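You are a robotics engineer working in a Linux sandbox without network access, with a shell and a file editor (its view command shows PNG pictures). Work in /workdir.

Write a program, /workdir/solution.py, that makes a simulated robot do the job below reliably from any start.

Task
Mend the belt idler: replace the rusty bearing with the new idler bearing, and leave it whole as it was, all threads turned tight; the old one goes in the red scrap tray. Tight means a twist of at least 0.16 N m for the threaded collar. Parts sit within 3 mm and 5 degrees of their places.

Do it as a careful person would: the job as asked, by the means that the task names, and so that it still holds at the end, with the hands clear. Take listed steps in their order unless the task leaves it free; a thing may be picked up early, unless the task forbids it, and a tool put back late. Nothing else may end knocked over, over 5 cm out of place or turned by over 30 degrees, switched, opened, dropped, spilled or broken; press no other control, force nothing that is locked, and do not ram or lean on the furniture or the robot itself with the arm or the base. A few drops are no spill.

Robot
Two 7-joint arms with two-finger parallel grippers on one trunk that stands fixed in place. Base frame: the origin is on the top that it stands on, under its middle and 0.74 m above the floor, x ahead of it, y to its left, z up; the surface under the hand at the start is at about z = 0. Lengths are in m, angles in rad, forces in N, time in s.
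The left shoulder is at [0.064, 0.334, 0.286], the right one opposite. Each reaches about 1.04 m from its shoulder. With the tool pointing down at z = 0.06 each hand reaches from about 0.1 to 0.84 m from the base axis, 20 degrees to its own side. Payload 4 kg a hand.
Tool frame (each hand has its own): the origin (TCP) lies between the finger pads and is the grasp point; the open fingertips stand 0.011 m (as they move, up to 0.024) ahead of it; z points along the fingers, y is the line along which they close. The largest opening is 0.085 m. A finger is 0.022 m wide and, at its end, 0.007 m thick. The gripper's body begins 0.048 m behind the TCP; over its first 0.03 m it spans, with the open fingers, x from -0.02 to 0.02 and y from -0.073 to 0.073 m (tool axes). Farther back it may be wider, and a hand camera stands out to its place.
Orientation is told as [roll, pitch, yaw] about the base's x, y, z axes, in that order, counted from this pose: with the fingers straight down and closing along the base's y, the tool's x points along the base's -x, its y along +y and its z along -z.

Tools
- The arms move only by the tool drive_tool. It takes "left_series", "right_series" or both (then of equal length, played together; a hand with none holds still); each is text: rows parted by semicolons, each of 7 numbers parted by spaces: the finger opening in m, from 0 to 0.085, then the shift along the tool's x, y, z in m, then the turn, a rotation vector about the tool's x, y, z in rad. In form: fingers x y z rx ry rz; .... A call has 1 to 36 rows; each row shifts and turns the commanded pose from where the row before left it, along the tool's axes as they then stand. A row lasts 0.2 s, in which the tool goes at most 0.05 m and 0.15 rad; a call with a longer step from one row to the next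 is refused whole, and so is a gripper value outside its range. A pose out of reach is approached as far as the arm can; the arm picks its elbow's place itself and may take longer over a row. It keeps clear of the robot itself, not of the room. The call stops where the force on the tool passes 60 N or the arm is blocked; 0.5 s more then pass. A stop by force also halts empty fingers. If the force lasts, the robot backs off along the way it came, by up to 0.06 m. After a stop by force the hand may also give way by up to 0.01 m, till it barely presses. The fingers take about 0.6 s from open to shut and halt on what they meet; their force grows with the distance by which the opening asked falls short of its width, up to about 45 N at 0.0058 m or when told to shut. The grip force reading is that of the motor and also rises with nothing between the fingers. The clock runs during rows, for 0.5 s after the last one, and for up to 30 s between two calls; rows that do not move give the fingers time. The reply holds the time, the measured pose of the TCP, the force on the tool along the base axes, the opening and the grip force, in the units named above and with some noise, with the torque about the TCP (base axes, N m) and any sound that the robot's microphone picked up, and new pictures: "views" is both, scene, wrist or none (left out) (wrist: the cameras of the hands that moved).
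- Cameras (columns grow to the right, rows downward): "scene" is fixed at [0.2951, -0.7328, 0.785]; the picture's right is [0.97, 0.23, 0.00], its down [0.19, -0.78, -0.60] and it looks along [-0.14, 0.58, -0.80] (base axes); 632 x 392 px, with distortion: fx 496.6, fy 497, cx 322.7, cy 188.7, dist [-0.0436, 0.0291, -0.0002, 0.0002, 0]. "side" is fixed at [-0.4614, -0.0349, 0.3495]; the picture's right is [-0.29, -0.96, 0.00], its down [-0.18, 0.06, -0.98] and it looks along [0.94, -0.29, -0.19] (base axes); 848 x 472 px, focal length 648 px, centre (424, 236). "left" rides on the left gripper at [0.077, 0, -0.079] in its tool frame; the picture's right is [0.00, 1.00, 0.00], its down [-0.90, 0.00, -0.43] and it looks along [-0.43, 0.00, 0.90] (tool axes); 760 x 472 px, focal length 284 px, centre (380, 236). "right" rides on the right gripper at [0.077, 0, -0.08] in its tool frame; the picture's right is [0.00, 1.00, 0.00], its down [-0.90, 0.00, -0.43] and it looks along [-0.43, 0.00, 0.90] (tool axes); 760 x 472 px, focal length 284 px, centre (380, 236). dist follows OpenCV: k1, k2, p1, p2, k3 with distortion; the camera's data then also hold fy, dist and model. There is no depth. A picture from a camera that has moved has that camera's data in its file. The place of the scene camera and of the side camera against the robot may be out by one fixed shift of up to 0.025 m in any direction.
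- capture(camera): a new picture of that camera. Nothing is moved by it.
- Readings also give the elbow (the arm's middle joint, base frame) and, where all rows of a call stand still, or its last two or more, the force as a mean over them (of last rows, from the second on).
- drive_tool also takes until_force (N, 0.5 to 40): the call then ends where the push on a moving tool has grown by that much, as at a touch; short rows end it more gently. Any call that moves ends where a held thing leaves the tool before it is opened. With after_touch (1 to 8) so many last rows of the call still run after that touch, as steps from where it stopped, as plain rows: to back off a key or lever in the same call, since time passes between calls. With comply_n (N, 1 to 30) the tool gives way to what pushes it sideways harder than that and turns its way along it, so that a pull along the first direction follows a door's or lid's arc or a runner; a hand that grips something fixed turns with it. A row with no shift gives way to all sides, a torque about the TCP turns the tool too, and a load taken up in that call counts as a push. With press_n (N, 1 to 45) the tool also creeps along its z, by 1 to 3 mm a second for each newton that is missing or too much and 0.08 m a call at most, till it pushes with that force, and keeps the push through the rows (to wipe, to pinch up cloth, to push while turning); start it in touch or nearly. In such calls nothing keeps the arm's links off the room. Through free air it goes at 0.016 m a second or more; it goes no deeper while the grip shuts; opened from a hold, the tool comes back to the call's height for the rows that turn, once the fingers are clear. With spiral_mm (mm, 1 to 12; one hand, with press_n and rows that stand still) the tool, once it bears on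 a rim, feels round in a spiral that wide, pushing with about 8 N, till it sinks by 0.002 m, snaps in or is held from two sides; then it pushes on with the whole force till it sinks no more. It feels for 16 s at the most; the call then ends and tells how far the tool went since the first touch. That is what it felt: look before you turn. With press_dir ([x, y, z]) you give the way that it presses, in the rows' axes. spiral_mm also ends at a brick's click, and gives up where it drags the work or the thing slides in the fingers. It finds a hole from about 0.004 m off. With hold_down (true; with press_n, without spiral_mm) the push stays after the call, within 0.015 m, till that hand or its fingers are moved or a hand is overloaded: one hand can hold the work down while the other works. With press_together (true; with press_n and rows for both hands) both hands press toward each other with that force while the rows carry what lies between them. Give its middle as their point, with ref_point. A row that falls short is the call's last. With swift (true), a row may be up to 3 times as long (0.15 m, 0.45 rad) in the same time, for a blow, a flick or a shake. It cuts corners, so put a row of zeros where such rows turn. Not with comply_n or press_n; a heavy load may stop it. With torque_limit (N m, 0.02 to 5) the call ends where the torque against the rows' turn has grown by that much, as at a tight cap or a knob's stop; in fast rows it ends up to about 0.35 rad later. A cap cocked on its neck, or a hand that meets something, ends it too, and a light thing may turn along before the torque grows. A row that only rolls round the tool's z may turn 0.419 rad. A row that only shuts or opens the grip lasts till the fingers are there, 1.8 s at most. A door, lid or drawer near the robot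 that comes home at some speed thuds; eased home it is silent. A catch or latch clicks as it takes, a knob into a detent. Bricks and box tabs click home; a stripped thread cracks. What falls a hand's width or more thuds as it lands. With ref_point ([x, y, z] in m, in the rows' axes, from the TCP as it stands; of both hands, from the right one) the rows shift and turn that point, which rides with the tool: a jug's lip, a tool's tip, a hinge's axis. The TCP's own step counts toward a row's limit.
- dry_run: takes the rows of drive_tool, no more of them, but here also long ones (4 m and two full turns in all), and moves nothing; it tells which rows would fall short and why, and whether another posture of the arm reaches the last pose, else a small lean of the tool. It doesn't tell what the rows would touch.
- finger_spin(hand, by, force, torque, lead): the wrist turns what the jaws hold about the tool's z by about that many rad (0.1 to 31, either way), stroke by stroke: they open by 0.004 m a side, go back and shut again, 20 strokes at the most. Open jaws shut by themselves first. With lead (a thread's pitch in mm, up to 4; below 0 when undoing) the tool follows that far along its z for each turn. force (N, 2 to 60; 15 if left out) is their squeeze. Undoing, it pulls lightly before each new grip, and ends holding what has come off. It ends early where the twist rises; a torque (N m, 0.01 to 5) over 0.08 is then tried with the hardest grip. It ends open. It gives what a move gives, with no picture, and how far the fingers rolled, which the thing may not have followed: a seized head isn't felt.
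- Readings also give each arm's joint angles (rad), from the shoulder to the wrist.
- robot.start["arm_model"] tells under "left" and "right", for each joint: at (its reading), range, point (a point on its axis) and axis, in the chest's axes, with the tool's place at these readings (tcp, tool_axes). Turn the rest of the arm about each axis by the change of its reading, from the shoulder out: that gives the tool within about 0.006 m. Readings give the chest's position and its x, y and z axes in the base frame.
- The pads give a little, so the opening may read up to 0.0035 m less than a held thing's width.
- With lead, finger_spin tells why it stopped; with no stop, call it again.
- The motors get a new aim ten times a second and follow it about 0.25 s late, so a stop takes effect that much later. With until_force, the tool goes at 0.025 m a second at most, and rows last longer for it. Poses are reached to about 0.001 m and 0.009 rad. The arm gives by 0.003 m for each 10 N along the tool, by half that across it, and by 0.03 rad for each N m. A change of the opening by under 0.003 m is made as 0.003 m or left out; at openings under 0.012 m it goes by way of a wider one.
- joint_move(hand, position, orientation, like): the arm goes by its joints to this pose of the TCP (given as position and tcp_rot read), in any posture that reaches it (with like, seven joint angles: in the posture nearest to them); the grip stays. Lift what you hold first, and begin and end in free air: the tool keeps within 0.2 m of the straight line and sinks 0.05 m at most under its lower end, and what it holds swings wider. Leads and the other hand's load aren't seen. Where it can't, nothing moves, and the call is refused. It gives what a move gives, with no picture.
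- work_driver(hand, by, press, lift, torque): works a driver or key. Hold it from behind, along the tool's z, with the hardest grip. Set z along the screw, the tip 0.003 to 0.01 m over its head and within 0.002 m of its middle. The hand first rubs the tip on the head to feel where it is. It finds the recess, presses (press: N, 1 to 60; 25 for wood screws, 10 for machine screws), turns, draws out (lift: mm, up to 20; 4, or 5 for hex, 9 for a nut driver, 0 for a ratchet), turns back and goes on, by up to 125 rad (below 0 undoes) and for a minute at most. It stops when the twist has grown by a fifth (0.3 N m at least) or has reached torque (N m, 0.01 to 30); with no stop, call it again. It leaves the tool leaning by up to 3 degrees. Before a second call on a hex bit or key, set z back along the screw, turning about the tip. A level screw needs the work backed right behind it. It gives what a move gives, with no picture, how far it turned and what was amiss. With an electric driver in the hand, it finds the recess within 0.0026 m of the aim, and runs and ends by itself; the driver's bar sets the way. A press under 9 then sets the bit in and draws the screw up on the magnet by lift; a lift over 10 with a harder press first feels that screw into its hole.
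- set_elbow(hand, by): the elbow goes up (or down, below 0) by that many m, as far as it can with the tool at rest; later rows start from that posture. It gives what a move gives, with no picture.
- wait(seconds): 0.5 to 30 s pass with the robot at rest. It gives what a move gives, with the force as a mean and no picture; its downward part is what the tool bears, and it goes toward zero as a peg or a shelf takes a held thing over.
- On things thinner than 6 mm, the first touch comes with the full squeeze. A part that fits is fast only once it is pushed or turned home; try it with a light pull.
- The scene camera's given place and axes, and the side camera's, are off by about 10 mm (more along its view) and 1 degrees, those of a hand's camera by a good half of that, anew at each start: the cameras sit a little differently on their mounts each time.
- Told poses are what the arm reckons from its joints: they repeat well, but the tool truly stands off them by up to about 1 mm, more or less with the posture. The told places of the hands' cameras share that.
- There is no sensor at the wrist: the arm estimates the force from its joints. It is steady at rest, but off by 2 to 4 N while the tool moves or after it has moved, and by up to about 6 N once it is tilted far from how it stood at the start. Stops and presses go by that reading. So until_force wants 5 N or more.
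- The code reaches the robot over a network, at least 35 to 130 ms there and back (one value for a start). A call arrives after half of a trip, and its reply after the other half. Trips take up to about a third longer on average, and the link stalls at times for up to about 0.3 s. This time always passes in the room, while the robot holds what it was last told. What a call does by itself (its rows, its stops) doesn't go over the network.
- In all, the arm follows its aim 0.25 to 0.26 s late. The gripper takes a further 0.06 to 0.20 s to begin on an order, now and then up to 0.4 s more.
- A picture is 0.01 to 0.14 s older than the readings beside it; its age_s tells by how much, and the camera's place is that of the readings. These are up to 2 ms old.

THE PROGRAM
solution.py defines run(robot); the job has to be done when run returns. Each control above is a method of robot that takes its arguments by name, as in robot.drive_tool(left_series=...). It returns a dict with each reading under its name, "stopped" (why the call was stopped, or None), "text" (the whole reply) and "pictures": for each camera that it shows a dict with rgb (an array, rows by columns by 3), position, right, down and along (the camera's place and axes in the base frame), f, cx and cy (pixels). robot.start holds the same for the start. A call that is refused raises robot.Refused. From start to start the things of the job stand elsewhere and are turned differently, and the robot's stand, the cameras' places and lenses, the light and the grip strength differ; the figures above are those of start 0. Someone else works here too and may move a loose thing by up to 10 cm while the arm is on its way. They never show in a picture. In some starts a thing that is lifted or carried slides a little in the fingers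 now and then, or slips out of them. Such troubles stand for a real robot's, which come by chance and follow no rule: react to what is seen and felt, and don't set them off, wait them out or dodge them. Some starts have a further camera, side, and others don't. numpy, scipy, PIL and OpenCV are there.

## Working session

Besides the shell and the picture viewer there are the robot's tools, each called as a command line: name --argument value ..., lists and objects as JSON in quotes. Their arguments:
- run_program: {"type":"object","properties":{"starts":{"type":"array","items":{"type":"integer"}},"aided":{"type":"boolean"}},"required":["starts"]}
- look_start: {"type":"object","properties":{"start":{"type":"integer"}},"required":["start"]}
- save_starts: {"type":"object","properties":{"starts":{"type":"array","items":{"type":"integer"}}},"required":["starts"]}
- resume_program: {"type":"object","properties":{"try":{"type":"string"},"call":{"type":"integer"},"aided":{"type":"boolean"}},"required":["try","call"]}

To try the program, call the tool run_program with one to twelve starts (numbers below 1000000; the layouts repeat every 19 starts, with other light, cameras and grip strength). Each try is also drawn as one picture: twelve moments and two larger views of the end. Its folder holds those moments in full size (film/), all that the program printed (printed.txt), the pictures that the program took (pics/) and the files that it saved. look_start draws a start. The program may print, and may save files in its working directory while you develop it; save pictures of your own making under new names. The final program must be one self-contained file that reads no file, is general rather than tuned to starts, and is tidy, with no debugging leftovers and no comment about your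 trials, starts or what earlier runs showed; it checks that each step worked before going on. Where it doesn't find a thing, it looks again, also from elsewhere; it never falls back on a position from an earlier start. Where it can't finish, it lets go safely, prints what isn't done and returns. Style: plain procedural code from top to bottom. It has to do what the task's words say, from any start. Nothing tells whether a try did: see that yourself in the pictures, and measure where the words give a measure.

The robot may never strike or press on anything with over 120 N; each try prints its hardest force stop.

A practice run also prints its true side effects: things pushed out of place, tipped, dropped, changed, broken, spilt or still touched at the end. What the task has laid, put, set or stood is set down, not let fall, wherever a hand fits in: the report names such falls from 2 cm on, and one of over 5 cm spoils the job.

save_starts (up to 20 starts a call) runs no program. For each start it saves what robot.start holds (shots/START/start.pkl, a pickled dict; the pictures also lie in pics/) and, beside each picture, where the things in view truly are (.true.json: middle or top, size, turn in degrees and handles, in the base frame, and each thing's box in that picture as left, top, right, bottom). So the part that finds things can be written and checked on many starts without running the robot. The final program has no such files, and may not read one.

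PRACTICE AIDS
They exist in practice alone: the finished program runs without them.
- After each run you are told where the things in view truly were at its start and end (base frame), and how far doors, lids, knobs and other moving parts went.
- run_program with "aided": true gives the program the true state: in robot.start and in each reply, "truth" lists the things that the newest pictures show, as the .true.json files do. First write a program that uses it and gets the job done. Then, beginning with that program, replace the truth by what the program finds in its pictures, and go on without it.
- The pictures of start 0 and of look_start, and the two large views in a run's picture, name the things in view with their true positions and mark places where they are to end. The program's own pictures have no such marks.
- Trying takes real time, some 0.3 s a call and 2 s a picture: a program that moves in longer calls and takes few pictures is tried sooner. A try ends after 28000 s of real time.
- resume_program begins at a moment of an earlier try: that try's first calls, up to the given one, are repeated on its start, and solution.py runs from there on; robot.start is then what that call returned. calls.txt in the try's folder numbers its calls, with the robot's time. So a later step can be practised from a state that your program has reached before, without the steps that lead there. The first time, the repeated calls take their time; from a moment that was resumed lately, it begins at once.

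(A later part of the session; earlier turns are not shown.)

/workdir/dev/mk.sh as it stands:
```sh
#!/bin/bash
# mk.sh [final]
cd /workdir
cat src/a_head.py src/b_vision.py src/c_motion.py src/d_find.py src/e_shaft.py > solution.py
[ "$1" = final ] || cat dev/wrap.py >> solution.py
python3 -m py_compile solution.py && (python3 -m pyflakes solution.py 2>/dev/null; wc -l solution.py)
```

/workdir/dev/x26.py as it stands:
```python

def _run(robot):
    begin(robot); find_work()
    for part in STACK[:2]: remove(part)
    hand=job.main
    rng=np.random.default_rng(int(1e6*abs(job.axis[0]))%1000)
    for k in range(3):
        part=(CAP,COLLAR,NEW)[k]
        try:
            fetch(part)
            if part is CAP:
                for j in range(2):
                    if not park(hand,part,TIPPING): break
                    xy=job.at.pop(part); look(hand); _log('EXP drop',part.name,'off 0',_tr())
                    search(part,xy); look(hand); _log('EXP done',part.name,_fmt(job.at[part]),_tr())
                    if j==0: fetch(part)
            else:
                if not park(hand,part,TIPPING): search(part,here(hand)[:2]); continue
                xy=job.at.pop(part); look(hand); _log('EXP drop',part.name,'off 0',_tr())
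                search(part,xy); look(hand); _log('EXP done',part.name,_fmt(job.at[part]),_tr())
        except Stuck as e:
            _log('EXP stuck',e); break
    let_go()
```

```bash
cd /workdir && cat src/b_vision.py; cat dev/wrap.py
```

```text
# ---------------------------------------------------------------- pictures

def make_view(camera, picture):
    """A picture with its camera's data and its colour classes."""
    rgb = cv2.GaussianBlur(picture['rgb'].astype(np.float32), (0, 0), 0.7)
    r, g, b = rgb.transpose(2, 0, 1)
    warm, cool, light = (r - g) / (r + g + 8), (b - g) / (b + g + 8), rgb.max(2)
    green = (warm < -0.15) & (cool < 0.04) & (cool > -0.25)
    bench_light = np.median(light[green]) if green.any() else 80
    dark = light < 0.5 * bench_light
    black = dark & (abs(warm) < 0.15)
    colours = {'green': green, 'dark': dark, 'black': black, 'red': warm > 0.36,
               'floor': (warm > 0.08) & (warm < 0.36) & (cool > -0.07),
               'brown': (warm > 0.08) & (warm < 0.38) & (cool < -0.06),
               'gold': (warm > -0.02) & (warm < 0.2) & (cool < -0.14),
               'blue': (cool > 0.08) & (b > 1.25 * r),
               'grey': (abs(warm) < 0.1) & (abs(cool) < 0.1) & ~black}
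    return SimpleNamespace(camera=camera, rgb=rgb, colours=colours, lens=picture,
                           place=np.array(picture['position']),
                           frame=np.array([picture['right'], picture['down'], picture['along']]).T)


def mounted(view, mount=None):
    """The camera's place and axes, corrected by the shift and turn found for its mount."""
    mount = job.mount.get(view.camera, np.zeros(6)) if mount is None else mount
    return view.place + view.frame @ mount[:3], view.frame @ Rotation.from_rotvec(mount[3:]).as_matrix()


def project(view, points, mount=None):
    """Column, row and depth of points given in the base frame."""
    place, frame = mounted(view, mount)
    local = (points - place) @ frame
    depth = np.maximum(local[..., 2], 1e-3)
    x, y = local[..., 0] / depth, local[..., 1] / depth
    k1, k2 = view.lens.get('dist', (0, 0))[:2]
    rr = np.minimum(x * x + y * y, 3)
    scale = 1 + k1 * rr + k2 * rr * rr
    lens = view.lens
    return lens['cx'] + lens['f'] * x * scale, lens['cy'] + lens.get('fy', lens['f']) * y * scale, depth


def sample(view, image, points):
    """The image's values at points in the base frame; 0 outside the picture."""
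    u, v, _ = project(view, points)
    return ndimage.map_coordinates(image.astype(np.float32), [v - 0.5, u - 0.5], order=1)


def at_height(xy, z):
    return np.concatenate([xy, np.broadcast_to(z, np.shape(xy)[:-1])[..., None]], -1)


def spread(offsets, turn=None):
    """Distance from a thing's middle, measured so that its outline lies at its radius."""
    if turn is None:
        return np.linalg.norm(offsets, axis=-1)
    along, across = offsets @ [np.cos(turn), np.sin(turn)], offsets @ [-np.sin(turn), np.cos(turn)]
    return np.maximum(abs(along) - TRAY_EXTRA, abs(across))


def in_tray(xy):
    at = job.at.get(TRAY)
    return at is not None and spread(xy - at[:2], at[2]) < TRAY.radius


def square(half, step):
    ticks = np.arange(-round(half / step), round(half / step) + 1) * step
    return np.stack(np.meshgrid(ticks, ticks, indexing='ij'), -1)


def blobs(view, thing, centre, span, base=0.0):
    """Places near centre where the thing's colour has its shape: [(score, xy, turn, bench around it)]."""
    inner, outer, rise = thing.face
    step = 0.003 if thing is TRAY else max(0.001, span / 300)
    plane = square(span + outer + 0.02, step) + centre
    points = at_height(plane, base + rise)
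    own, green = (sample(view, view.colours[c], points) for c in (thing.colour, 'green'))
    ground = green + (thing is not TRAY) * in_tray(plane)
    stencil = square(outer + 0.035, step)

    def mean(image, where):
        return cv2.filter2D(image, -1, where.astype(np.float32) / where.sum(), borderType=cv2.BORDER_CONSTANT)

    turns = np.arange(0, np.pi, np.pi / 18) if thing is TRAY else [None]
    scores = []
    for turn in turns:
        r = spread(stencil, turn)
        rim = (r > outer + 0.002) & (r < outer + 0.009)
        scores.append(mean(own - green, (r >= inner) & (r <= outer)) - mean(own, rim))
    score, best = np.max(scores, 0), np.argmax(scores, 0)
    peak = (score == ndimage.maximum_filter(score, int(2 * outer / step))) & (score > 0.3)
    found = []
    for cell in sorted(zip(*np.nonzero(peak & (spread(plane - centre) <= span))), key=lambda c: -score[c])[:8]:
        turn = turns[best[cell]]
        r = spread(plane - plane[cell], turn) - thing.radius
        found.append((score[cell], plane[cell], turn, ground[(r > 0.004) & (r < 0.016)].mean()))
    return found


def fit_edges(view, thing, xy, base=0.0):
    """Fit the thing's outlines to the picture: its middle, and the share of the outlines that is seen."""
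    channel = view.rgb @ np.float32(thing.channel)
    eye = mounted(view)[0]
    pixel = np.linalg.norm(eye - [*xy, base]) / view.lens['f']
    angle = np.linspace(0, 2 * np.pi, 48, endpoint=False)
    normal = np.tile(np.stack([np.cos(angle), np.sin(angle)], 1), (len(thing.edges), 1))
    radius, low, high, side = np.repeat(thing.edges, len(angle), 0).T
    design = np.column_stack([normal, side])
    for reach in (0.004, 0.0025, 0.0015):
        out = np.linspace(-1, 1, 41) * max(reach, 2.5 * pixel)
        z = base + np.where(normal @ (eye[:2] - xy) > radius, low, high)
        points = at_height(xy + normal[:, None] * (radius[:, None] + out)[..., None], z[:, None])
        slope = -side[:, None] * ndimage.gaussian_filter1d(sample(view, channel, points),
                                                          0.6 * pixel / (out[1] - out[0]), order=1, mode='nearest')
        strength = slope.max(1) * pixel / (out[1] - out[0])
        crest = np.maximum(slope - 0.7 * slope.max(1, keepdims=True), 0) + 1e-9
        offset = crest @ out / crest.sum(1)
        clear = (strength > 2) & (strength > 0.25 * np.median(strength))
        if clear.sum() < 12:
            return xy, 0.0
        shift = optimize.least_squares(lambda s: np.append((design @ s - offset)[clear], s[2]), np.zeros(3),
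                                       loss='cauchy', f_scale=0.5 * pixel).x
        xy = xy + shift[:2]
    on_line = abs(design @ shift - offset) < max(0.0006, 0.8 * pixel)
    return xy, np.mean(clear & on_line) * (abs(shift[2]) < max(0.0012, pixel))


def locate(view, thing, centre, span, base=0.0):
    """Where the picture shows the thing standing at the height base, nearest to centre; else None."""
    found = []
    for score, xy, turn, bench in blobs(view, thing, centre, span, base):
        if thing is TRAY:
            if score > 0.6 and bench > 0.25:
                found.append(np.append(xy, turn))
        elif thing is RUSTY and in_tray(xy):
            if score > 0.5:
                found.append((xy, score))
        elif base > 0 or bench > 0.4:
            xy, share = fit_edges(view, thing, xy, base)
            twin = {NEW: UPPER, UPPER: NEW}.get(thing)
            if share > 0.68 and not (twin in job.at and spread(xy - job.at[twin]) < 0.025):
                found.append((xy, share))
    if thing is TRAY:
        return found[0] if found else None
    return min(found, key=lambda f: spread(f[0] - centre) - 0.2 * f[1])[0] if found else None


def is_bare(view, thing, at):
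    """Whether the picture shows the bench where the thing should be."""
    points = at_height(at[:2] + square(0.7 * thing.radius, thing.radius / 6), 0.7 * thing.height)
    return sample(view, view.colours['green'], points).mean() > (0.15 if thing is TRAY else 0.5)


def find_cap(views):
    """The place of the idler's cap on which most pictures agree."""
    seen = []
    for view in views:
        for score, xy, _, _ in blobs(view, CAP, np.array([0.25, 0.0]), 0.55, CAP.seat):
            around = square(0.08, 0.01)
            bench = sample(view, view.colours['green'], at_height(xy + around, CAP.seat)).mean()
            if score > 0.55 and bench > 0.2 and fit_edges(view, CAP, xy, CAP.seat)[1] > 0.88:
                seen.append((xy, bench * (1.0 if view.camera in SIDE else 0.5)))
    votes = [weight + sum(w for other, w in seen if spread(other - xy) < 0.05) for xy, weight in seen]
    return seen[int(np.argmax(votes))][0] if seen else None


def solve_mount(sightings, xy, z):
    """The error of a camera's mount and the place of a mark, from the mark's pixel in several views."""
    def misses(x):
        pixels = [project(view, np.append(x[6:], z), x[:6])[:2] for view, _ in sightings]
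        return (np.array(pixels) - [pixel for _, pixel in sightings]).ravel()

    doubt = np.array([0.007] * 3 + [0.009] * 3)
    x = optimize.least_squares(lambda x: np.append(misses(x) / 0.4, x[:6] / doubt), np.append(np.zeros(6), xy),
                               x_scale=0.01).x
    return x[:6], x[6:], abs(misses(x)).max()


# ---------------------------------------------------------------- the map of the bench

def carve(view):
    """Whatever lies in front of bare bench or floor in a picture is free room."""
    slack = 0.002 if view.camera in job.mount else 0.02 if view.camera in SIDE else 0.05
    floor = cv2.morphologyEx(view.colours['floor'].astype(np.uint8), cv2.MORPH_OPEN, np.ones((25, 25))) > 0
    for mask, unknown, target in ((view.colours['green'] | floor, ~job.free, job.free),
                                  (view.colours['green'], ~job.bench, job.bench)):
        room = cv2.distanceTransform(cv2.medianBlur(mask.astype(np.uint8), 3), cv2.DIST_L2, 3)
        unknown[:, [0, -1]] = unknown[:, :, [0, -1]] = False
        level, i, j = np.nonzero(unknown)
        points = at_height(GRID[i, j], LEVELS[level])
        depth = project(view, points)[2]
        target[level, i, j] = sample(view, room - 1, points) * depth / view.lens['f'] > slack


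def within(seen):
    """How far each cell lies within the outline of these cells."""
    outline = cv2.convexHull(cv2.findNonZero(seen.astype(np.uint8)))
    inside = cv2.fillConvexPoly(np.zeros(seen.shape, np.uint8), outline, 1)
    return cv2.distanceTransform(inside, cv2.DIST_L2, 3) * CELL


def ramp(top):
    """Cut tall unseen room down to a ramp that rises away from the idler, as the leaflet does."""
    tall = (top > 0.04) & (top < WALL)
    back = (job.axis - GRID[tall]) / spread(job.axis - GRID[tall])[:, None]
    depth = sum(CELL * (lookup(top, GRID[tall] + back * step) > 0) for step in np.arange(0.012, 0.14, CELL))
    top[tall] = np.minimum(top[tall], SLANT * depth)


def heights(without=None, slanted=False):
    """Height of what stands on each cell of the bench; unseen room counts as taken."""
    solid = ~job.free
    first_high = np.searchsorted(LEVELS, 0.05)
    solid[first_high:] = np.logical_and.accumulate(solid[first_high:])
    top = (solid * np.append(LEVELS[1:], TALL)[:, None, None]).max(0)

    def level(where, height):
        top[where] = np.minimum(top[where], height)

    def build(where, height):
        top[where] = np.maximum(top[where], height)

    if job.mount:
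        build((top == TALL) & (within(job.free[0]) == 0), WALL)
    from_axis, from_mast = spread(GRID - job.axis), spread(GRID)
    from_arms = np.minimum(*(spread(GRID - shoulder[:2]) for shoulder in SHOULDER.values()))
    level((from_axis < 0.08) | (from_mast < 0.13) | (from_arms < 0.11), 0.037)
    for thing, at in job.at.items():
        outside = spread(GRID - at[:2], *at[2:]) - thing.radius
        level(outside < 0.025, thing.height)
        level(outside < 0.008, 0)
    if slanted:
        ramp(top)
    for thing in {*STACK, NEW, *job.at} - {without}:
        height = thing.height + UPPER.height / 2 * (thing is PULLEY)
        if thing in job.at:
            outside = spread(GRID - job.at[thing][:2], *job.at[thing][2:]) - thing.radius
            build(abs(outside + 0.002) < 0.003 if thing is TRAY else outside < 0.001, height)
        elif without is not SHAFT:
            build(from_axis < thing.radius + 0.001, thing.seat + height)
    for radius, height in SHAFT if without is not SHAFT else ():
        build(from_axis < radius + 0.001, height)
    build((from_mast < 0.05) | ((abs(GRID[..., 0] + 0.02) < 0.095) & (abs(GRID[..., 1]) < 0.03)), 0.105)
    build(from_arms < 0.048, TALL)
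    return top


def widened(top, margin):
    disc = cv2.getStructuringElement(cv2.MORPH_ELLIPSE, (2 * round(margin / CELL) + 1,) * 2)
    return cv2.dilate(np.where(top > 0, top, -1).astype(np.float32), disc)


def lookup(chart, xy):
    cell = np.clip(np.round((xy - GRID[0, 0]) / CELL).astype(int), 0, np.array(chart.shape) - 1)
    return chart[cell[..., 0], cell[..., 1]]


def hand_points(opening, load=None):
    """Points on the lower faces of the gripper and its load, in the tool frame."""
    jaw = opening / 2
    boxes = [(-0.011, 0.011, jaw, jaw + 0.007, TIP), (-0.011, 0.011, jaw, jaw + 0.012, 0.010),
             (-0.011, 0.011, jaw, jaw + 0.021, -0.005), (-0.019, 0.019, jaw, jaw + 0.031, -0.017),
             (-0.02, 0.02, 0, 0.073, -0.047), (-0.055, 0.10, 0, 0.022, -0.068), (-0.038, 0.038, 0, 0.04, -0.082),
             (-0.045, 0.09, 0, 0.045, -0.115), *((-0.045, 0.045, 0, 0.045, z) for z in (-0.17, -0.23, -0.29, -0.35))]
    if load:
        boxes.append((-load.radius, load.radius, 0, 0.7 * load.radius, GRIP))
    points = [(x, side * y, z) for x0, x1, y0, y1, z in boxes for side in (1, -1)
              for x in np.linspace(x0, x1, int((x1 - x0) / 0.008) + 2)
              for y in np.linspace(y0, y1, int((y1 - y0) / 0.008) + 2)]
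    return np.array(points)


def lift_needed(chart, points, pose):
    """How far the hand must rise from this pose to clear the chart's heights."""
    placed = pose[:3] + points @ axes(*pose[3:]).T
    return np.max(lookup(chart, placed[:, :2]) - placed[:, 2])


# ---------------------------------------------------------------- parts that have fallen

def evidence(view, part, xy):
    """Up to 1 where the part may show at these places, -1 where the bench does, 0 behind known things."""
    colours, points = view.colours, at_height(xy, FALLEN)
    own = colours[{'blue': 'grey', 'black': 'dark'}.get(part.colour, part.colour)]
    ground = (colours['green'] | colours['red']) & ~colours['dark']
    seen = sample(view, np.select([own, ground], [1, -1], 0.3), points)
    chart = widened(np.maximum(heights(part), TRAY.height * in_tray(GRID) * (part is CAP)), MARGINS[0])
    for share in np.linspace(0, 1, 40) ** 2:
        ray = points + share * (mounted(view)[0] - points)
        seen[(lookup(chart, ray[..., :2]) > ray[..., 2]) & (seen > 0)] = 0
    return seen


def stray(part, views, around):
    """A place nearby where the part's colours have turned up on what was bare; else None."""
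    plane = square(0.16, 0.002) + around
    score = cv2.GaussianBlur(sum(evidence(view, part, plane) for view in views), (0, 0), part.radius / 0.005)
    score *= lookup(job.bench[0] & (within(job.bench[0]) > 0.025), plane) | in_tray(plane)
    return plane.reshape(-1, 2)[np.argmax(score)] if score.max() > 1.1 else None


def rim(up):
    """Unit vectors all round an axis that is upright or level."""
    across = np.cross(up, [0, 1, 0] if up[2] else UP)
    angle = np.linspace(0, 2 * np.pi, 32, endpoint=False)
    return np.outer(np.cos(angle), across) + np.outer(np.sin(angle), np.cross(up, across))


def is_hollow(views, xy):
    """Whether the standing cap has its dark opening on top."""
    points = [*xy, CAP.height] + np.multiply.outer([0.001, 0.006], rim(UP))
    inner, outer = np.median([sample(view, view.rgb[..., 0], points) for view in views], 2).T
    return np.any(inner < 0.5 * outer)


def collar_top(views, xy):
    """Where the standing collar's top points, told by the height of its outline; None without two close views."""
    rows = []
    for view in views:
        eye = mounted(view)[0]
        middle, share = fit_edges(view, COLLAR, xy, TRAY_FLOOR * in_tray(xy))
        if share > 0.5 and eye[2] < 0.25:
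            rows.extend(np.column_stack([np.eye(2), (middle - eye[:2]) / eye[2], middle]))
    if len(rows) < 4:
        return None
    rows = np.array(rows)
    rise = np.linalg.lstsq(rows[:, :3], rows[:, 3], rcond=None)[0][2]
    return UP if rise > -0.0018 else -UP


def pose_of(part, views, xy):
    """Match the part's shape to its silhouettes: its middle, the direction of its top, and how well it fits."""
    body = ONE_WAY.get(part, ((part.radius, 0, part.height),))
    step, half, floor = 0.0005, body[-1][2] / 2, TRAY_FLOOR * in_tray(xy)
    plane = square(2 * part.radius + 0.04, step) + xy
    images = [evidence(view, part, plane) for view in views]
    rated = []
    for up in (UP, -UP, *rim(UP)):
        middle, score, area = np.array([0, 0, floor + (half if up[2] else part.radius)]), 0, 0
        for view, image in zip(views, images):
            eye, shadow = mounted(view)[0] - [*xy, 0], np.zeros_like(image)
            for radius, *ends in body:
                rays = np.concatenate([middle + radius * rim(up) + (end - half) * up for end in ends]) - eye
                cells = (eye + rays * (FALLEN - eye[2]) / rays[:, 2:])[:, 1::-1] / step + len(plane) // 2
                cv2.fillConvexPoly(shadow, cv2.convexHull(np.int32(16 * cells)), 1, shift=4)
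            score += cv2.filter2D(image, -1, shadow, borderType=cv2.BORDER_CONSTANT)
            area += shadow.sum()
        score[spread(plane - xy) > part.radius + 0.01] = -np.inf
        rated.append((score.max(), area, middle + [*plane.reshape(-1, 2)[np.argmax(score)], 0], up))
    score, area, middle, up = max(rated, key=lambda entry: entry[0])
    if up[2] and part not in (COLLAR, PULLEY):
        up = -UP if part is CAP and is_hollow(views, middle[:2]) else UP
    return middle[:2], up, score / area




# ================= dev wrapper
import time as _time, pickle as _pickle, traceback as _tb
_T0 = _time.time()
_depth = [0]
_truth = {}
_saved = []
def _log(*a):
    with open('log.txt', 'a') as f: print('  ' * _depth[0] + ' '.join(str(v) for v in a), file=f)
def _fmt(v):
    if isinstance(v, Thing): return v.name.split()[0 if 'bearing' in v.name else -1]
    if isinstance(v, SimpleNamespace): return 'view'
    if isinstance(v, np.ndarray): return '[' + ' '.join('%.4f' % x for x in v.ravel()[:6]) + ']'
    if isinstance(v, (list, tuple)): return '(' + ','.join(_fmt(x) for x in v[:3]) + (',..%d' % len(v) if len(v) > 3 else '') + ')'
    if isinstance(v, float): return '%.4f' % v
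    return str(v)[:40]
def _note(r):
    if 'truth' in r:
        _truth['all'] = r['truth']
def _tr():
    return ' '.join('%s(%s|%s)' % (t['name'].split()[0 if 'bearing' in t['name'] else -1][:3], ' '.join('%.0f' % (1000 * c) for c in t['centre']), t.get('tilt')) for t in _truth.get('all', []) if 'centre' in t and t['name'] != 'leaflet')
class _Robot:
    def __init__(s, r): s.r = r; s.start = r.start; s.Refused = r.Refused; s.n = 0
    def __getattr__(s, name):
        f = getattr(s.r, name)
        def g(**kw):
            r = f(**kw); s.n += 1
            _note(r)
            if name == 'dry_run':
                if 'fall short' in r['text']: _log('#%d dry:' % s.n, r['text'][:130].replace('\n', ' '))
            elif name == 'capture':
                p = dict(r['pictures'][kw['camera']]); p['rgb'] = cv2.imencode('.jpg', p['rgb'], [cv2.IMWRITE_JPEG_QUALITY, 98, cv2.IMWRITE_JPEG_SAMPLING_FACTOR, cv2.IMWRITE_JPEG_SAMPLING_FACTOR_444])[1]
                _saved.append(dict(p, hand=kw['camera'], truth=r.get('truth'), mount=dict(job.mount), at={k.name: v for k, v in job.at.items()}, axis=job.axis, n=s.n, held=None if kw['camera'] not in SIDE else job.reply[kw['camera'] + '_opening'] * (job.jaws[kw['camera']] == 0)))
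                _log('#%d pic %d' % (s.n, len(_saved) - 1), _tr())
            else:
                h = kw.get('hand') or ('left' if 'left_series' in kw else 'right')
                ex = [l for l in r['text'].split('\n') if l.startswith(('heard', 'felt', 'spiral'))]
                opt = {k: v for k, v in kw.items() if 'series' not in k}
                _log('#%d %s t%.0f' % (s.n, h[0], r['clock']), ' '.join('%.1f' % (1000 * v) for v in r[h + '_position']), 'y%.2f l%.2f' % (r[h + '_tcp_rot'][2], r[h + '_tcp_rot'][1]), 'w%.1f' % (np.pi - SIDE[h] * r[h + '_joint angles'][6]), 'q%.1f,%.1f,%.1f' % tuple(r[h + '_joint angles'][k] for k in (2, 4, 5)), 'F', ' '.join('%.0f' % v for v in r[h + '_wrist_force']), 'T%.2f' % r[h + '_wrist_torque'][2], 'o%.1f/%.0f' % (1000 * r[h + '_opening'], r[h + '_gripper_force']), opt or '', (r['stopped'] or '').split('): ')[-1][:(300 if 'spiral_mm' in kw else 50)], ex or '', (r['text'][-300:].replace('\n', ' ') if 'spiral_mm' in kw else ''))
            return r
        return g
def _trace(name):
    f = globals()[name]
    def g(*a, **k):
        _log('>', name, *[_fmt(v) for v in a], *['%s=%s' % (n, _fmt(v)) for n, v in k.items()]); _depth[0] += 1
        try: r = f(*a, **k)
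        finally: _depth[0] -= 1
        _log('<', name, _fmt(r), _tr() if name in ('take', 'put', 'probe', 'insert', 'tighten', 'over_shaft', 'mount') else '')
        return r
    globals()[name] = g
for _n in 'survey calibrate search hover pick take put park fetch scrap over_shaft probe unscrew tighten remove insert mount make_way let_go find pose_of collar_top shift_out swing lean_over'.split():
    if _n in globals(): _trace(_n)
_travel = travel
def travel(hand, goals, *a, **k):
    r = _travel(hand, goals, *a, **k)
    if r is None and goals: _log('TRAVEL none', hand, _fmt(goals[0]), len(goals))
    return r
_run = run
def run(robot):
    try:
        _run(_Robot(robot))
    except Exception:
        _log(_tb.format_exc()); print(_tb.format_exc()[-600:])
    _log('real', _time.time() - _T0, 'clock', job.reply['clock'])
    _pickle.dump(_saved, open('views.pkl', 'wb'))
```

```bash
cd /workdir && dev/mk.sh && cat dev/x26.py >> solution.py && python3 -m py_compile solution.py && tail -30 solution.py | head -12; cat dev/dr.py
```

```text
1287 solution.py
def run(robot):
    try:
        _run(_Robot(robot))
    except Exception:
        _log(_tb.format_exc()); print(_tb.format_exc()[-600:])
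    _log('real', _time.time() - _T0, 'clock', job.reply['clock'])
    _pickle.dump(_saved, open('views.pkl', 'wb'))

def _run(robot):
    begin(robot); find_work()
    for part in STACK[:2]: remove(part)
    hand=job.main
import sys,re,glob
key={'grease':'cap','threaded':'col','spacer':'bea','new':'idl','pulley':'pul'}
for f in sorted(glob.glob('/workdir/runs/%s*/log.txt'%sys.argv[1])):
    print('==',f.split('/')[-2],end=''); k=None
    for l in open(f):
        s=l.strip(); w=s.split()
        if not w: continue
        if s.startswith('EXP drop'):
            k=key[w[2]]; print('\n',w[2][:6],re.search(r'off (\S+)',s)[1],end=' ')
        if k is None: continue
        if s.startswith('#') and ' pic ' in s: tr=re.findall(k+r'\(([^)]*)\)',s); pic=w[2]
        if s.startswith('< find'): print('| true',tr[:1],' '.join(w[2:]).replace('0000','').replace('00 ',' '),end=' ')
        if s.startswith('< pose_of'): print('q@%s=%s'%(pic,s.split(',')[-1][:4]),end=' ')
        if s.startswith('< closed'): print('c'+w[2][:4],end=' ')
        if s.startswith('< pick') and w[2]=='False': print('MISS',end=' ')
        if s.startswith('EXP done'): print('DONE',tr[:1],end='')
        if s.startswith('EXP stuck'): print(s,tr[:1],pic,end='')
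        if 'passed its limit' in s or 'Error' in s: print(s[:80],end='')
    print()
```

run_program --starts '[42,125,55,62,116,15]' --aided true

```text
start 42: the program ran to its end; ended at 833 s after 631 calls; force stops 0; side effects: none; picture: runs/047_start42/film.png
truly, at the start (base frame, m): idler bearing middle [0.39, -0.238, 0.008], turned -131.0 degrees; idler pulley middle [0.226, -0.255, 0.064], turned -45.0 degrees; idler bearing middle [0.226, -0.255, 0.08], turned -45.0 degrees; threaded collar middle [0.226, -0.255, 0.095], turned -45.0 degrees; grease cap middle [0.226, -0.255, 0.111], turned -45.0 degrees; red scrap tray top [0.389, -0.488, 0.004], turned -45.0 degrees; scrap tray middle [0.389, -0.488, 0.014], turned -45.0 degrees; leaflet middle [0.511, -0.129, 0.133], turned -39.0 degrees
truly, at the end (base frame, m): idler bearing middle [0.244, 0.049, 0.008], turned -71.0 degrees; idler pulley middle [0.226, -0.255, 0.064], turned -45.0 degrees; idler bearing middle [0.226, -0.255, 0.08], turned -45.0 degrees; threaded collar middle [0.319, -0.232, 0.007], turned -99.0 degrees; grease cap middle [0.253, -0.168, 0.008], turned -146.0 degrees; red scrap tray top [0.389, -0.488, 0.004], turned -45.0 degrees; leaflet middle [0.511, -0.129, 0.133], turned -39.0 degrees; scrap tray middle [0.389, -0.488, 0.014], turned -45.0 degrees

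start 125: the program ran to its end; ended at 768 s after 562 calls; force stops 0; side effects: none; picture: runs/047_start125/film.png
truly, at the start (base frame, m): idler bearing middle [0.306, -0.261, 0.008], turned 138.0 degrees; idler pulley middle [0.226, -0.255, 0.064], turned -45.0 degrees; idler bearing middle [0.226, -0.255, 0.08], turned -45.0 degrees; threaded collar middle [0.226, -0.255, 0.095], turned -45.0 degrees; grease cap middle [0.226, -0.255, 0.111], turned -45.0 degrees; rusty bearing middle [0.226, -0.255, 0.048], turned -45.0 degrees; red scrap tray top [0.365, -0.424, 0.004], turned 24.0 degrees; leaflet middle [0.397, -0.033, 0.133], turned -55.0 degrees; scrap tray middle [0.365, -0.424, 0.014], turned 24.0 degrees
truly, at the end (base frame, m): idler bearing middle [0.256, -0.189, 0.008], turned 107.0 degrees; idler pulley middle [0.226, -0.255, 0.064], turned -45.0 degrees; idler bearing middle [0.226, -0.255, 0.08], turned -45.0 degrees; threaded collar middle [0.302, -0.178, 0.007], turned -61.0 degrees; grease cap middle [0.169, -0.057, 0.008], turned -28.0 degrees; rusty bearing middle [0.226, -0.255, 0.048], turned -45.0 degrees; red scrap tray top [0.365, -0.424, 0.004], turned 24.0 degrees; leaflet middle [0.397, -0.033, 0.133], turned -55.0 degrees; scrap tray middle [0.365, -0.424, 0.014], turned 24.0 degrees

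start 55: the program ran to its end; ended at 838 s after 601 calls; force stops 0; side effects: none; picture: runs/047_start55/film.png
truly, at the start (base frame, m): idler bearing middle [0.146, 0.006, 0.008], turned -116.0 degrees; idler pulley middle [0.18, 0.06, 0.064], turned -90.0 degrees; idler bearing middle [0.18, 0.06, 0.08], turned -90.0 degrees; threaded collar middle [0.18, 0.06, 0.095], turned -90.0 degrees; grease cap middle [0.18, 0.06, 0.111], turned -90.0 degrees; red scrap tray top [0.317, -0.11, 0.004], turned 97.0 degrees; leaflet middle [0.501, 0.062, 0.133], turned -87.0 degrees; scrap tray middle [0.317, -0.11, 0.014], turned 97.0 degrees
truly, at the end (base frame, m): idler bearing middle [0.206, -0.061, 0.008], turned 25.0 degrees; idler pulley middle [0.18, 0.06, 0.064], turned -90.0 degrees; idler bearing middle [0.18, 0.06, 0.08], turned -90.0 degrees; threaded collar middle [0.257, 0.032, 0.007], turned -124.0 degrees; grease cap middle [0.286, 0.082, 0.008], turned -120.0 degrees; red scrap tray top [0.317, -0.11, 0.004], turned 97.0 degrees; scrap tray middle [0.317, -0.11, 0.014], turned 97.0 degrees; leaflet middle [0.501, 0.062, 0.133], turned -87.0 degrees

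start 62: the program ran to its end; ended at 527 s after 466 calls; force stops 0; side effects: none; picture: runs/047_start62/film.png
truly, at the start (base frame, m): idler bearing middle [0.188, -0.327, 0.008], turned 77.0 degrees; idler pulley middle [0.226, -0.255, 0.064], turned -45.0 degrees; idler bearing middle [0.226, -0.255, 0.08], turned -45.0 degrees; threaded collar middle [0.226, -0.255, 0.095], turned -45.0 degrees; grease cap middle [0.226, -0.255, 0.111], turned -45.0 degrees; red scrap tray top [0.389, -0.488, 0.004], turned -45.0 degrees; leaflet middle [0.349, -0.082, 0.133], turned -32.0 degrees; scrap tray middle [0.389, -0.488, 0.014], turned -45.0 degrees
truly, at the end (base frame, m): idler bearing middle [-0.083, -0.172, 0.008], turned 21.0 degrees; idler pulley middle [0.226, -0.255, 0.064], turned -45.0 degrees; idler bearing middle [0.226, -0.255, 0.08], turned -45.0 degrees; threaded collar middle [-0.007, -0.166, 0.007], turned 130.0 degrees; grease cap middle [0.225, -0.186, 0.009], turned 131.0 degrees; red scrap tray top [0.389, -0.488, 0.004], turned -45.0 degrees; scrap tray middle [0.389, -0.488, 0.014], turned -45.0 degrees

start 116: the program ran to its end; ended at 677 s after 484 calls; force stops 0; side effects: none; picture: runs/047_start116/film.png
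truly, at the start (base frame, m): idler bearing middle [0.185, 0.092, 0.008], turned -72.0 degrees; idler pulley middle [0.18, 0.16, 0.064], turned -90.0 degrees; idler bearing middle [0.18, 0.16, 0.08], turned -90.0 degrees; threaded collar middle [0.18, 0.16, 0.095], turned -90.0 degrees; grease cap middle [0.18, 0.16, 0.111], turned -90.0 degrees; rusty bearing middle [0.18, 0.16, 0.048], turned -90.0 degrees; red scrap tray top [0.163, -0.078, 0.004], turned 110.0 degrees; leaflet middle [0.462, 0.213, 0.133], turned -81.0 degrees; scrap tray middle [0.163, -0.078, 0.014], turned 110.0 degrees
truly, at the end (base frame, m): idler bearing middle [0.23, 0.089, 0.008], turned -8.0 degrees; idler pulley middle [0.18, 0.16, 0.064], turned -90.0 degrees; idler bearing middle [0.18, 0.16, 0.08], turned -90.0 degrees; threaded collar middle [0.264, 0.128, 0.007], turned -131.0 degrees; grease cap middle [0.251, 0.021, 0.008], turned 5.0 degrees; rusty bearing middle [0.18, 0.16, 0.048], turned -90.0 degrees; red scrap tray top [0.163, -0.078, 0.004], turned 110.0 degrees; scrap tray middle [0.163, -0.078, 0.014], turned 110.0 degrees; leaflet middle [0.462, 0.213, 0.133], turned -81.0 degrees

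start 15: the program ran to its end; ended at 1076 s after 764 calls; force stops 0; side effects: none; picture: runs/047_start15/film.png
truly, at the start (base frame, m): idler bearing middle [0.195, -0.196, 0.008], turned -148.0 degrees; idler pulley middle [0.156, -0.184, 0.064], turned -45.0 degrees; idler bearing middle [0.156, -0.184, 0.08], turned -45.0 degrees; threaded collar middle [0.156, -0.184, 0.095], turned -45.0 degrees; grease cap middle [0.156, -0.184, 0.111], turned -45.0 degrees; rusty bearing middle [0.156, -0.184, 0.048], turned -45.0 degrees; red scrap tray top [0.318, -0.417, 0.004], turned -45.0 degrees; scrap tray middle [0.318, -0.417, 0.014], turned -45.0 degrees; leaflet middle [0.366, -0.04, 0.133], turned -25.0 degrees
truly, at the end (base frame, m): idler bearing middle [0.198, -0.23, 0.008], turned -21.0 degrees; idler pulley middle [0.155, -0.184, 0.064], turned -45.0 degrees; idler bearing middle [0.155, -0.184, 0.08], turned -44.0 degrees; threaded collar middle [-0.117, -0.206, 0.007], turned 167.0 degrees; grease cap middle [-0.054, -0.162, 0.008], turned -177.0 degrees; rusty bearing middle [0.156, -0.184, 0.048], turned -45.0 degrees; red scrap tray top [0.318, -0.417, 0.004], turned -45.0 degrees; leaflet middle [0.366, -0.04, 0.133], turned -25.0 degrees; scrap tray middle [0.318, -0.417, 0.014], turned -45.0 degrees
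```

```bash
cd /workdir && python3 dev/dr.py 047 | cut -c1-400; grep -c "EXP done" runs/047*/log.txt; grep "blocked\|passed its limit\|TRAVEL\|Traceback\|EXP stuck" runs/047*/log.txt | cut -c1-220; grep -c "swing False" runs/047*/log.txt
```

```text
== 047_start116
 grease 0 q@20=0.83 | true ['251 30 9|90'] ([0.2512 0.0306],[0.7071 -0.7071 0.]) q@26=0.81 | true ['252 23 8|0'] ([0.2531 0.0233],[0. 0. 1.]) DONE ['252 23 8|0']
 grease 0 q@35=0.83 | true ['249 29 9|90'] ([0.2499 0.0298],[0.5556 -0.8315 0.]) q@41=0.82 | true ['251 21 8|0'] ([0.2516 0.0211],[0. 0. 1.]) DONE ['251 21 8|0']
 thread 0 q@50=0.98 | true ['264 128 7|0'] ([0.2651 0.1292],[0. 0. 1.]) DONE ['264 128 7|0']
 new 0 | true ['230 89 8|0'] ([0.2303 0.0894],[0. 0. 1.]) DONE ['230 89 8|0']
== 047_start125
 grease 0 q@20=0.85 | true ['162 -54 9|90'] ([0.1615 -0.0541],[0.8315 -0.5556 0.]) q@26=0.84 | true ['170 -54 8|0'] ([0.1699 -0.0544],[0. 0. 1.]) DONE ['170 -54 8|0']
 grease 0 q@35=0.85 | true ['166 -48 8|90'] ([0.1656 -0.0475],[0.8315 -0.5556 0.]) q@41=0.83 | true ['169 -57 8|0'] ([0.1687 -0.0568],[0. 0. 1.]) DONE ['169 -57 8|0']
 thread 0 q@50=0.92 | true ['302 -178 7|0'] ([0.3029 -0.1774],[0. 0. 1.]) DONE ['302 -178 7|0']
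 new 0 | true ['256 -189 8|0'] ([0.2573 -0.1897],[0. 0. 1.]) DONE ['256 -189 8|0']
== 047_start15
 grease 0 q@20=0.83 | true ['-61 -167 9|90'] ([-0.0613 -0.1667],[-0.9808 -0.1951 0.]) q@26=0.85 | true ['-53 -165 8|180'] ([-0.0525 -0.1644],[0. 0. -1.]) q@32=0.84 | true ['-67 -166 9|90'] ([-0.0662 -0.1653],[-0.9808 -0.1951 0.]) q@38=0.83 | true ['-59 -164 8|0'] ([-0.0584 -0.1634],[0. 0. 1.]) DONE ['-59 -164 8|0']
 grease 0 q@47=0.83 | true ['-63 -158 9|90'] ([-0.0620 -0.1579],[-0.9808 -0.1951 0.]) q@53=0.85 | true ['-55 -164 8|180'] ([-0.0538 -0.1631],[0. 0. -1.]) q@59=0.84 | true ['-62 -172 8|90'] ([-0.0611 -0.1715],[-0.9808 -0.1951 0.]) q@65=0.83 | true ['-54 -162 8|0'] ([-0.0539 -0.1624],[0. 0. 1.]) DONE ['-54 -162 8|0']
 thread 0 q@74=0.90 | true ['-117 -206 7|0'] ([-0.1163 -0.2056],[0. 0. 1.]) DONE ['-117 -206 7|0']| true ['-117 -206 7|0'] ([0.1955 -0.1959],[0. 0. 1.]) 
 new 0 | true ['198 -230 8|0'] ([0.1984 -0.2302],[0. 0. 1.]) DONE ['198 -230 8|0']
== 047_start42
 grease 0 q@20=0.85 | true ['250 -171 9|90'] ([0.2507 -0.1713],[0.3827 -0.9239 0.]) q@26=0.88 | true ['253 -166 8|180'] ([0.2535 -0.1661],[0. 0. -1.]) q@32=0.86 | true ['249 -177 8|90'] ([0.2489 -0.1762],[0.3827 -0.9239 0.]) q@38=0.86 | true ['251 -166 8|0'] ([0.2511 -0.1662],[0. 0. 1.]) DONE ['251 -166 8|0']
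 grease 0 q@47=0.88 | true ['257 -154 8|180'] ([0.2577 -0.1536],[0. 0. -1.]) q@53=0.85 | true ['262 -170 9|90'] ([0.2625 -0.1693],[0.3827 -0.9239 0.]) q@59=0.86 | true ['253 -168 8|0'] ([0.2534 -0.1682],[0. 0. 1.]) DONE ['253 -168 8|0']
 thread 0 q@68=0.98 | true ['319 -232 7|0'] ([0.3193 -0.2318],[0. 0. 1.]) DONE ['319 -232 7|0']
 new 0 | true ['244 49 8|0'] ([0.2439 0.0485],[0. 0. 1.]) DONE ['244 49 8|0']
== 047_start55
 grease 0 q@29=0.84 | true ['287 69 8|180'] ([0.2876 0.0687],[0. 0. -1.]) q@35=0.82 | true ['284 94 9|90'] ([0.2849 0.0932],[0.1951 -0.9808 0.]) q@41=0.81 | true ['284 88 8|0'] ([0.2845 0.0888],[0. 0. 1.]) DONE ['284 88 8|0']
 grease 0 q@50=0.82 | true ['287 91 9|90'] ([0.2880 0.0917],[0.1951 -0.9808 0.]) q@56=0.82 | true ['286 82 8|0'] ([0.2866 0.0823],[0. 0. 1.]) DONE ['286 82 8|0']
 thread 0 q@65=0.96 | true ['257 32 7|0'] ([0.2580 0.0319],[0. 0. 1.]) DONE ['257 32 7|0']
 new 0 | true ['206 -61 8|0'] ([0.2069 -0.0602],[0. 0. 1.]) DONE ['206 -61 8|0']
== 047_start62
 thread 0 q@23=0.96 | true ['-7 -166 7|0'] ([-0.0061 -0.1664],[0. 0. 1.]) DONE ['-7 -166 7|0']| true ['-7 -166 7|0'] ([0.3399 -0.2788],[0. 0. 1.]) 
 new 0 | true ['-83 -172 8|0'] ([-0.0824 -0.1727],[0. 0. 1.]) DONE ['-83 -172 8|0']
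runs/047_start116/log.txt:4
runs/047_start125/log.txt:4
runs/047_start15/log.txt:4
runs/047_start42/log.txt:4
runs/047_start55/log.txt:4
runs/047_start62/log.txt:2
runs/047_start55/log.txt:        TRAVEL none right [0.2660 0.0148 0.0687 1.9481 -0.3500] 5
runs/047_start62/log.txt:      TRAVEL none left [0.0256 -0.1735 0.1700 -0.1066 0.0000] 1
runs/047_start62/log.txt:      TRAVEL none left [0.1892 -0.3282 0.0662 1.0826 0.0000] 4
runs/047_start62/log.txt:    TRAVEL none left [0.1892 -0.3282 0.0837 1.5000 0.0000] 1
runs/047_start62/log.txt:    TRAVEL none left [0.1892 -0.3282 0.0837 3.6000 0.0000] 1
runs/047_start62/log.txt:    TRAVEL none left [0.1901 -0.3321 0.0837 1.8000 0.0000] 1
runs/047_start62/log.txt:    TRAVEL none left [0.1895 -0.3242 0.0837 1.5000 0.0000] 1
runs/047_start62/log.txt:    TRAVEL none left [0.1889 -0.3322 0.0837 1.5000 0.0000] 1
runs/047_start62/log.txt:    TRAVEL none left [0.1906 -0.3244 0.0837 1.2000 0.0000] 1
runs/047_start62/log.txt:    TRAVEL none left [0.1856 -0.3299 0.0837 3.6000 0.0000] 1
runs/047_start62/log.txt:    TRAVEL none left [0.1928 -0.3264 0.0837 3.6000 0.0000] 1
runs/047_start62/log.txt:    TRAVEL none left [0.1910 -0.3360 0.0837 1.8000 0.0000] 1
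runs/047_start62/log.txt:    TRAVEL none left [0.1897 -0.3202 0.0837 1.5000 0.0000] 1
runs/047_start62/log.txt:    TRAVEL none left [0.1886 -0.3362 0.0837 1.5000 0.0000] 1
runs/047_start62/log.txt:    TRAVEL none left [0.1921 -0.3207 0.0837 1.2000 0.0000] 1
runs/047_start62/log.txt:    TRAVEL none left [0.1813 -0.3294 0.0837 3.3000 0.0000] 1
runs/047_start62/log.txt:    TRAVEL none left [0.1820 -0.3317 0.0837 3.6000 0.0000] 1
runs/047_start62/log.txt:    TRAVEL none left [0.1963 -0.3246 0.0837 3.6000 0.0000] 1
runs/047_start62/log.txt:      TRAVEL none left [-0.0219 -0.2305 0.1700 1.4197 0.0000] 1
runs/047_start116/log.txt:0
runs/047_start125/log.txt:8
runs/047_start15/log.txt:2
runs/047_start42/log.txt:0
runs/047_start55/log.txt:0
runs/047_start62/log.txt:6
```

```bash
cd /workdir && grep -n "fetch\|park\|lean_over\|swing\|TRAVEL\|< take\|EXP\|< put" runs/047_start62/log.txt | cut -c1-200 | head -70
```

```text
80:  > park left cap
91:    < put True idl(188 -327 8|0) pul(226 -255 64|0) idl(226 -255 80|0) col(226 -255 95|0) cap(320 -292 8|0) tra(389 -488 14|0)
92:  < park True 
150:  > park left collar
159:    < put False idl(188 -327 8|0) pul(226 -255 64|0) idl(226 -255 80|0) col(276 -312 42|1) cap(320 -292 8|0) tra(389 -488 14|0)
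166:    < put False idl(188 -327 8|0) pul(226 -255 64|0) idl(226 -255 80|0) col(292 -256 41|0) cap(320 -292 8|0) tra(389 -488 14|0)
178:    < put True idl(188 -327 8|0) pul(226 -255 64|0) idl(226 -255 80|0) col(303 -229 7|0) cap(320 -292 8|0) tra(389 -488 14|0)
179:  < park True 
181:> fetch cap
195:  < take (left,0.0000) idl(188 -327 8|0) pul(226 -255 64|0) idl(226 -255 80|0) col(303 -229 7|0) cap(320 -293 48|0) tra(389 -488 14|0)
196:< fetch None 
197:> park left cap 1.0000
199:    > lean_over left cap [0.3080 -0.3000]
200:    < lean_over None 
201:  < put False idl(188 -327 8|0) pul(226 -255 64|0) idl(226 -255 80|0) col(303 -229 7|0) cap(320 -293 48|0) tra(389 -488 14|0)
203:    > lean_over left cap [0.2760 -0.3120]
204:    < lean_over None 
205:  < put False idl(188 -327 8|0) pul(226 -255 64|0) idl(226 -255 80|0) col(303 -229 7|0) cap(320 -293 48|0) tra(389 -488 14|0)
207:    > lean_over left cap [0.2880 -0.2760]
208:    < lean_over None 
209:  < put False idl(188 -327 8|0) pul(226 -255 64|0) idl(226 -255 80|0) col(303 -229 7|0) cap(320 -293 48|0) tra(389 -488 14|0)
211:    > lean_over left cap [0.3360 -0.2880]
212:    < lean_over None 
213:  < put False idl(188 -327 8|0) pul(226 -255 64|0) idl(226 -255 80|0) col(303 -229 7|0) cap(320 -293 48|0) tra(389 -488 14|0)
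215:    > lean_over left cap [0.3640 -0.2760]
216:    < lean_over None 
217:  < put False idl(188 -327 8|0) pul(226 -255 64|0) idl(226 -255 80|0) col(303 -229 7|0) cap(320 -293 48|0) tra(389 -488 14|0)
219:    > lean_over left cap [0.2480 -0.1800]
220:    < lean_over None 
221:  < put False idl(188 -327 8|0) pul(226 -255 64|0) idl(226 -255 80|0) col(303 -229 7|0) cap(320 -293 48|0) tra(389 -488 14|0)
223:    > lean_over left cap [0.3400 -0.2560]
224:    < lean_over None 
225:  < put False idl(188 -327 8|0) pul(226 -255 64|0) idl(226 -255 80|0) col(303 -229 7|0) cap(320 -293 48|0) tra(389 -488 14|0)
227:    > lean_over left cap [0.2280 -0.1560]
228:    < lean_over None 
229:  < put False idl(188 -327 8|0) pul(226 -255 64|0) idl(226 -255 80|0) col(303 -229 7|0) cap(320 -293 48|0) tra(389 -488 14|0)
231:    > lean_over left cap [0.3680 -0.2440]
232:    < lean_over None 
233:  < put False idl(188 -327 8|0) pul(226 -255 64|0) idl(226 -255 80|0) col(303 -229 7|0) cap(320 -293 48|0) tra(389 -488 14|0)
235:    > lean_over left cap [0.2440 -0.3200]
236:    < lean_over None 
237:  < put False idl(188 -327 8|0) pul(226 -255 64|0) idl(226 -255 80|0) col(303 -229 7|0) cap(320 -293 48|0) tra(389 -488 14|0)
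239:    > lean_over left cap [0.1960 -0.1400]
240:    < lean_over None 
241:  < put False idl(188 -327 8|0) pul(226 -255 64|0) idl(226 -255 80|0) col(303 -229 7|0) cap(320 -293 48|0) tra(389 -488 14|0)
243:    > lean_over left cap [0.1120 -0.1240]
244:    < lean_over None 
245:  < put False idl(188 -327 8|0) pul(226 -255 64|0) idl(226 -255 80|0) col(303 -229 7|0) cap(320 -293 48|0) tra(389 -488 14|0)
247:    > lean_over left cap [0.1640 -0.1240]
251:      > swing left 1.0000
254:      < swing False 
255:    < lean_over None 
256:  < put False idl(188 -327 8|0) pul(226 -255 64|0) idl(226 -255 80|0) col(303 -229 7|0) cap(162 -125 155|38)
258:    > lean_over left cap [0.1360 -0.1040]
260:      > swing left 0.0000
263:      < swing True 
266:      > swing left 1.0000
268:      < swing False 
269:    < lean_over None 
270:  < put False idl(188 -327 8|0) pul(226 -255 64|0) idl(226 -255 80|0) col(303 -229 7|0) cap(128 -105 153|19)
272:    > lean_over left cap [0.0800 -0.1240]
273:    < lean_over None 
274:  < put False idl(188 -327 8|0) pul(226 -255 64|0) idl(226 -255 80|0) col(303 -229 7|0) cap(128 -105 153|19)
276:    > lean_over left cap [0.1000 -0.0960]
277:    < lean_over None 
278:  < put False idl(188 -327 8|0) pul(226 -255 64|0) idl(226 -255 80|0) col(303 -229 7|0) cap(128 -105 153|19)
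280:    > lean_over left cap [0.0480 -0.1240]
281:    < lean_over None 
282:  < put False idl(188 -327 8|0) pul(226 -255 64|0) idl(226 -255 80|0) col(303 -229 7|0) cap(128 -105 153|19)
284:    > lean_over left cap [0.0720 -0.1600]
```

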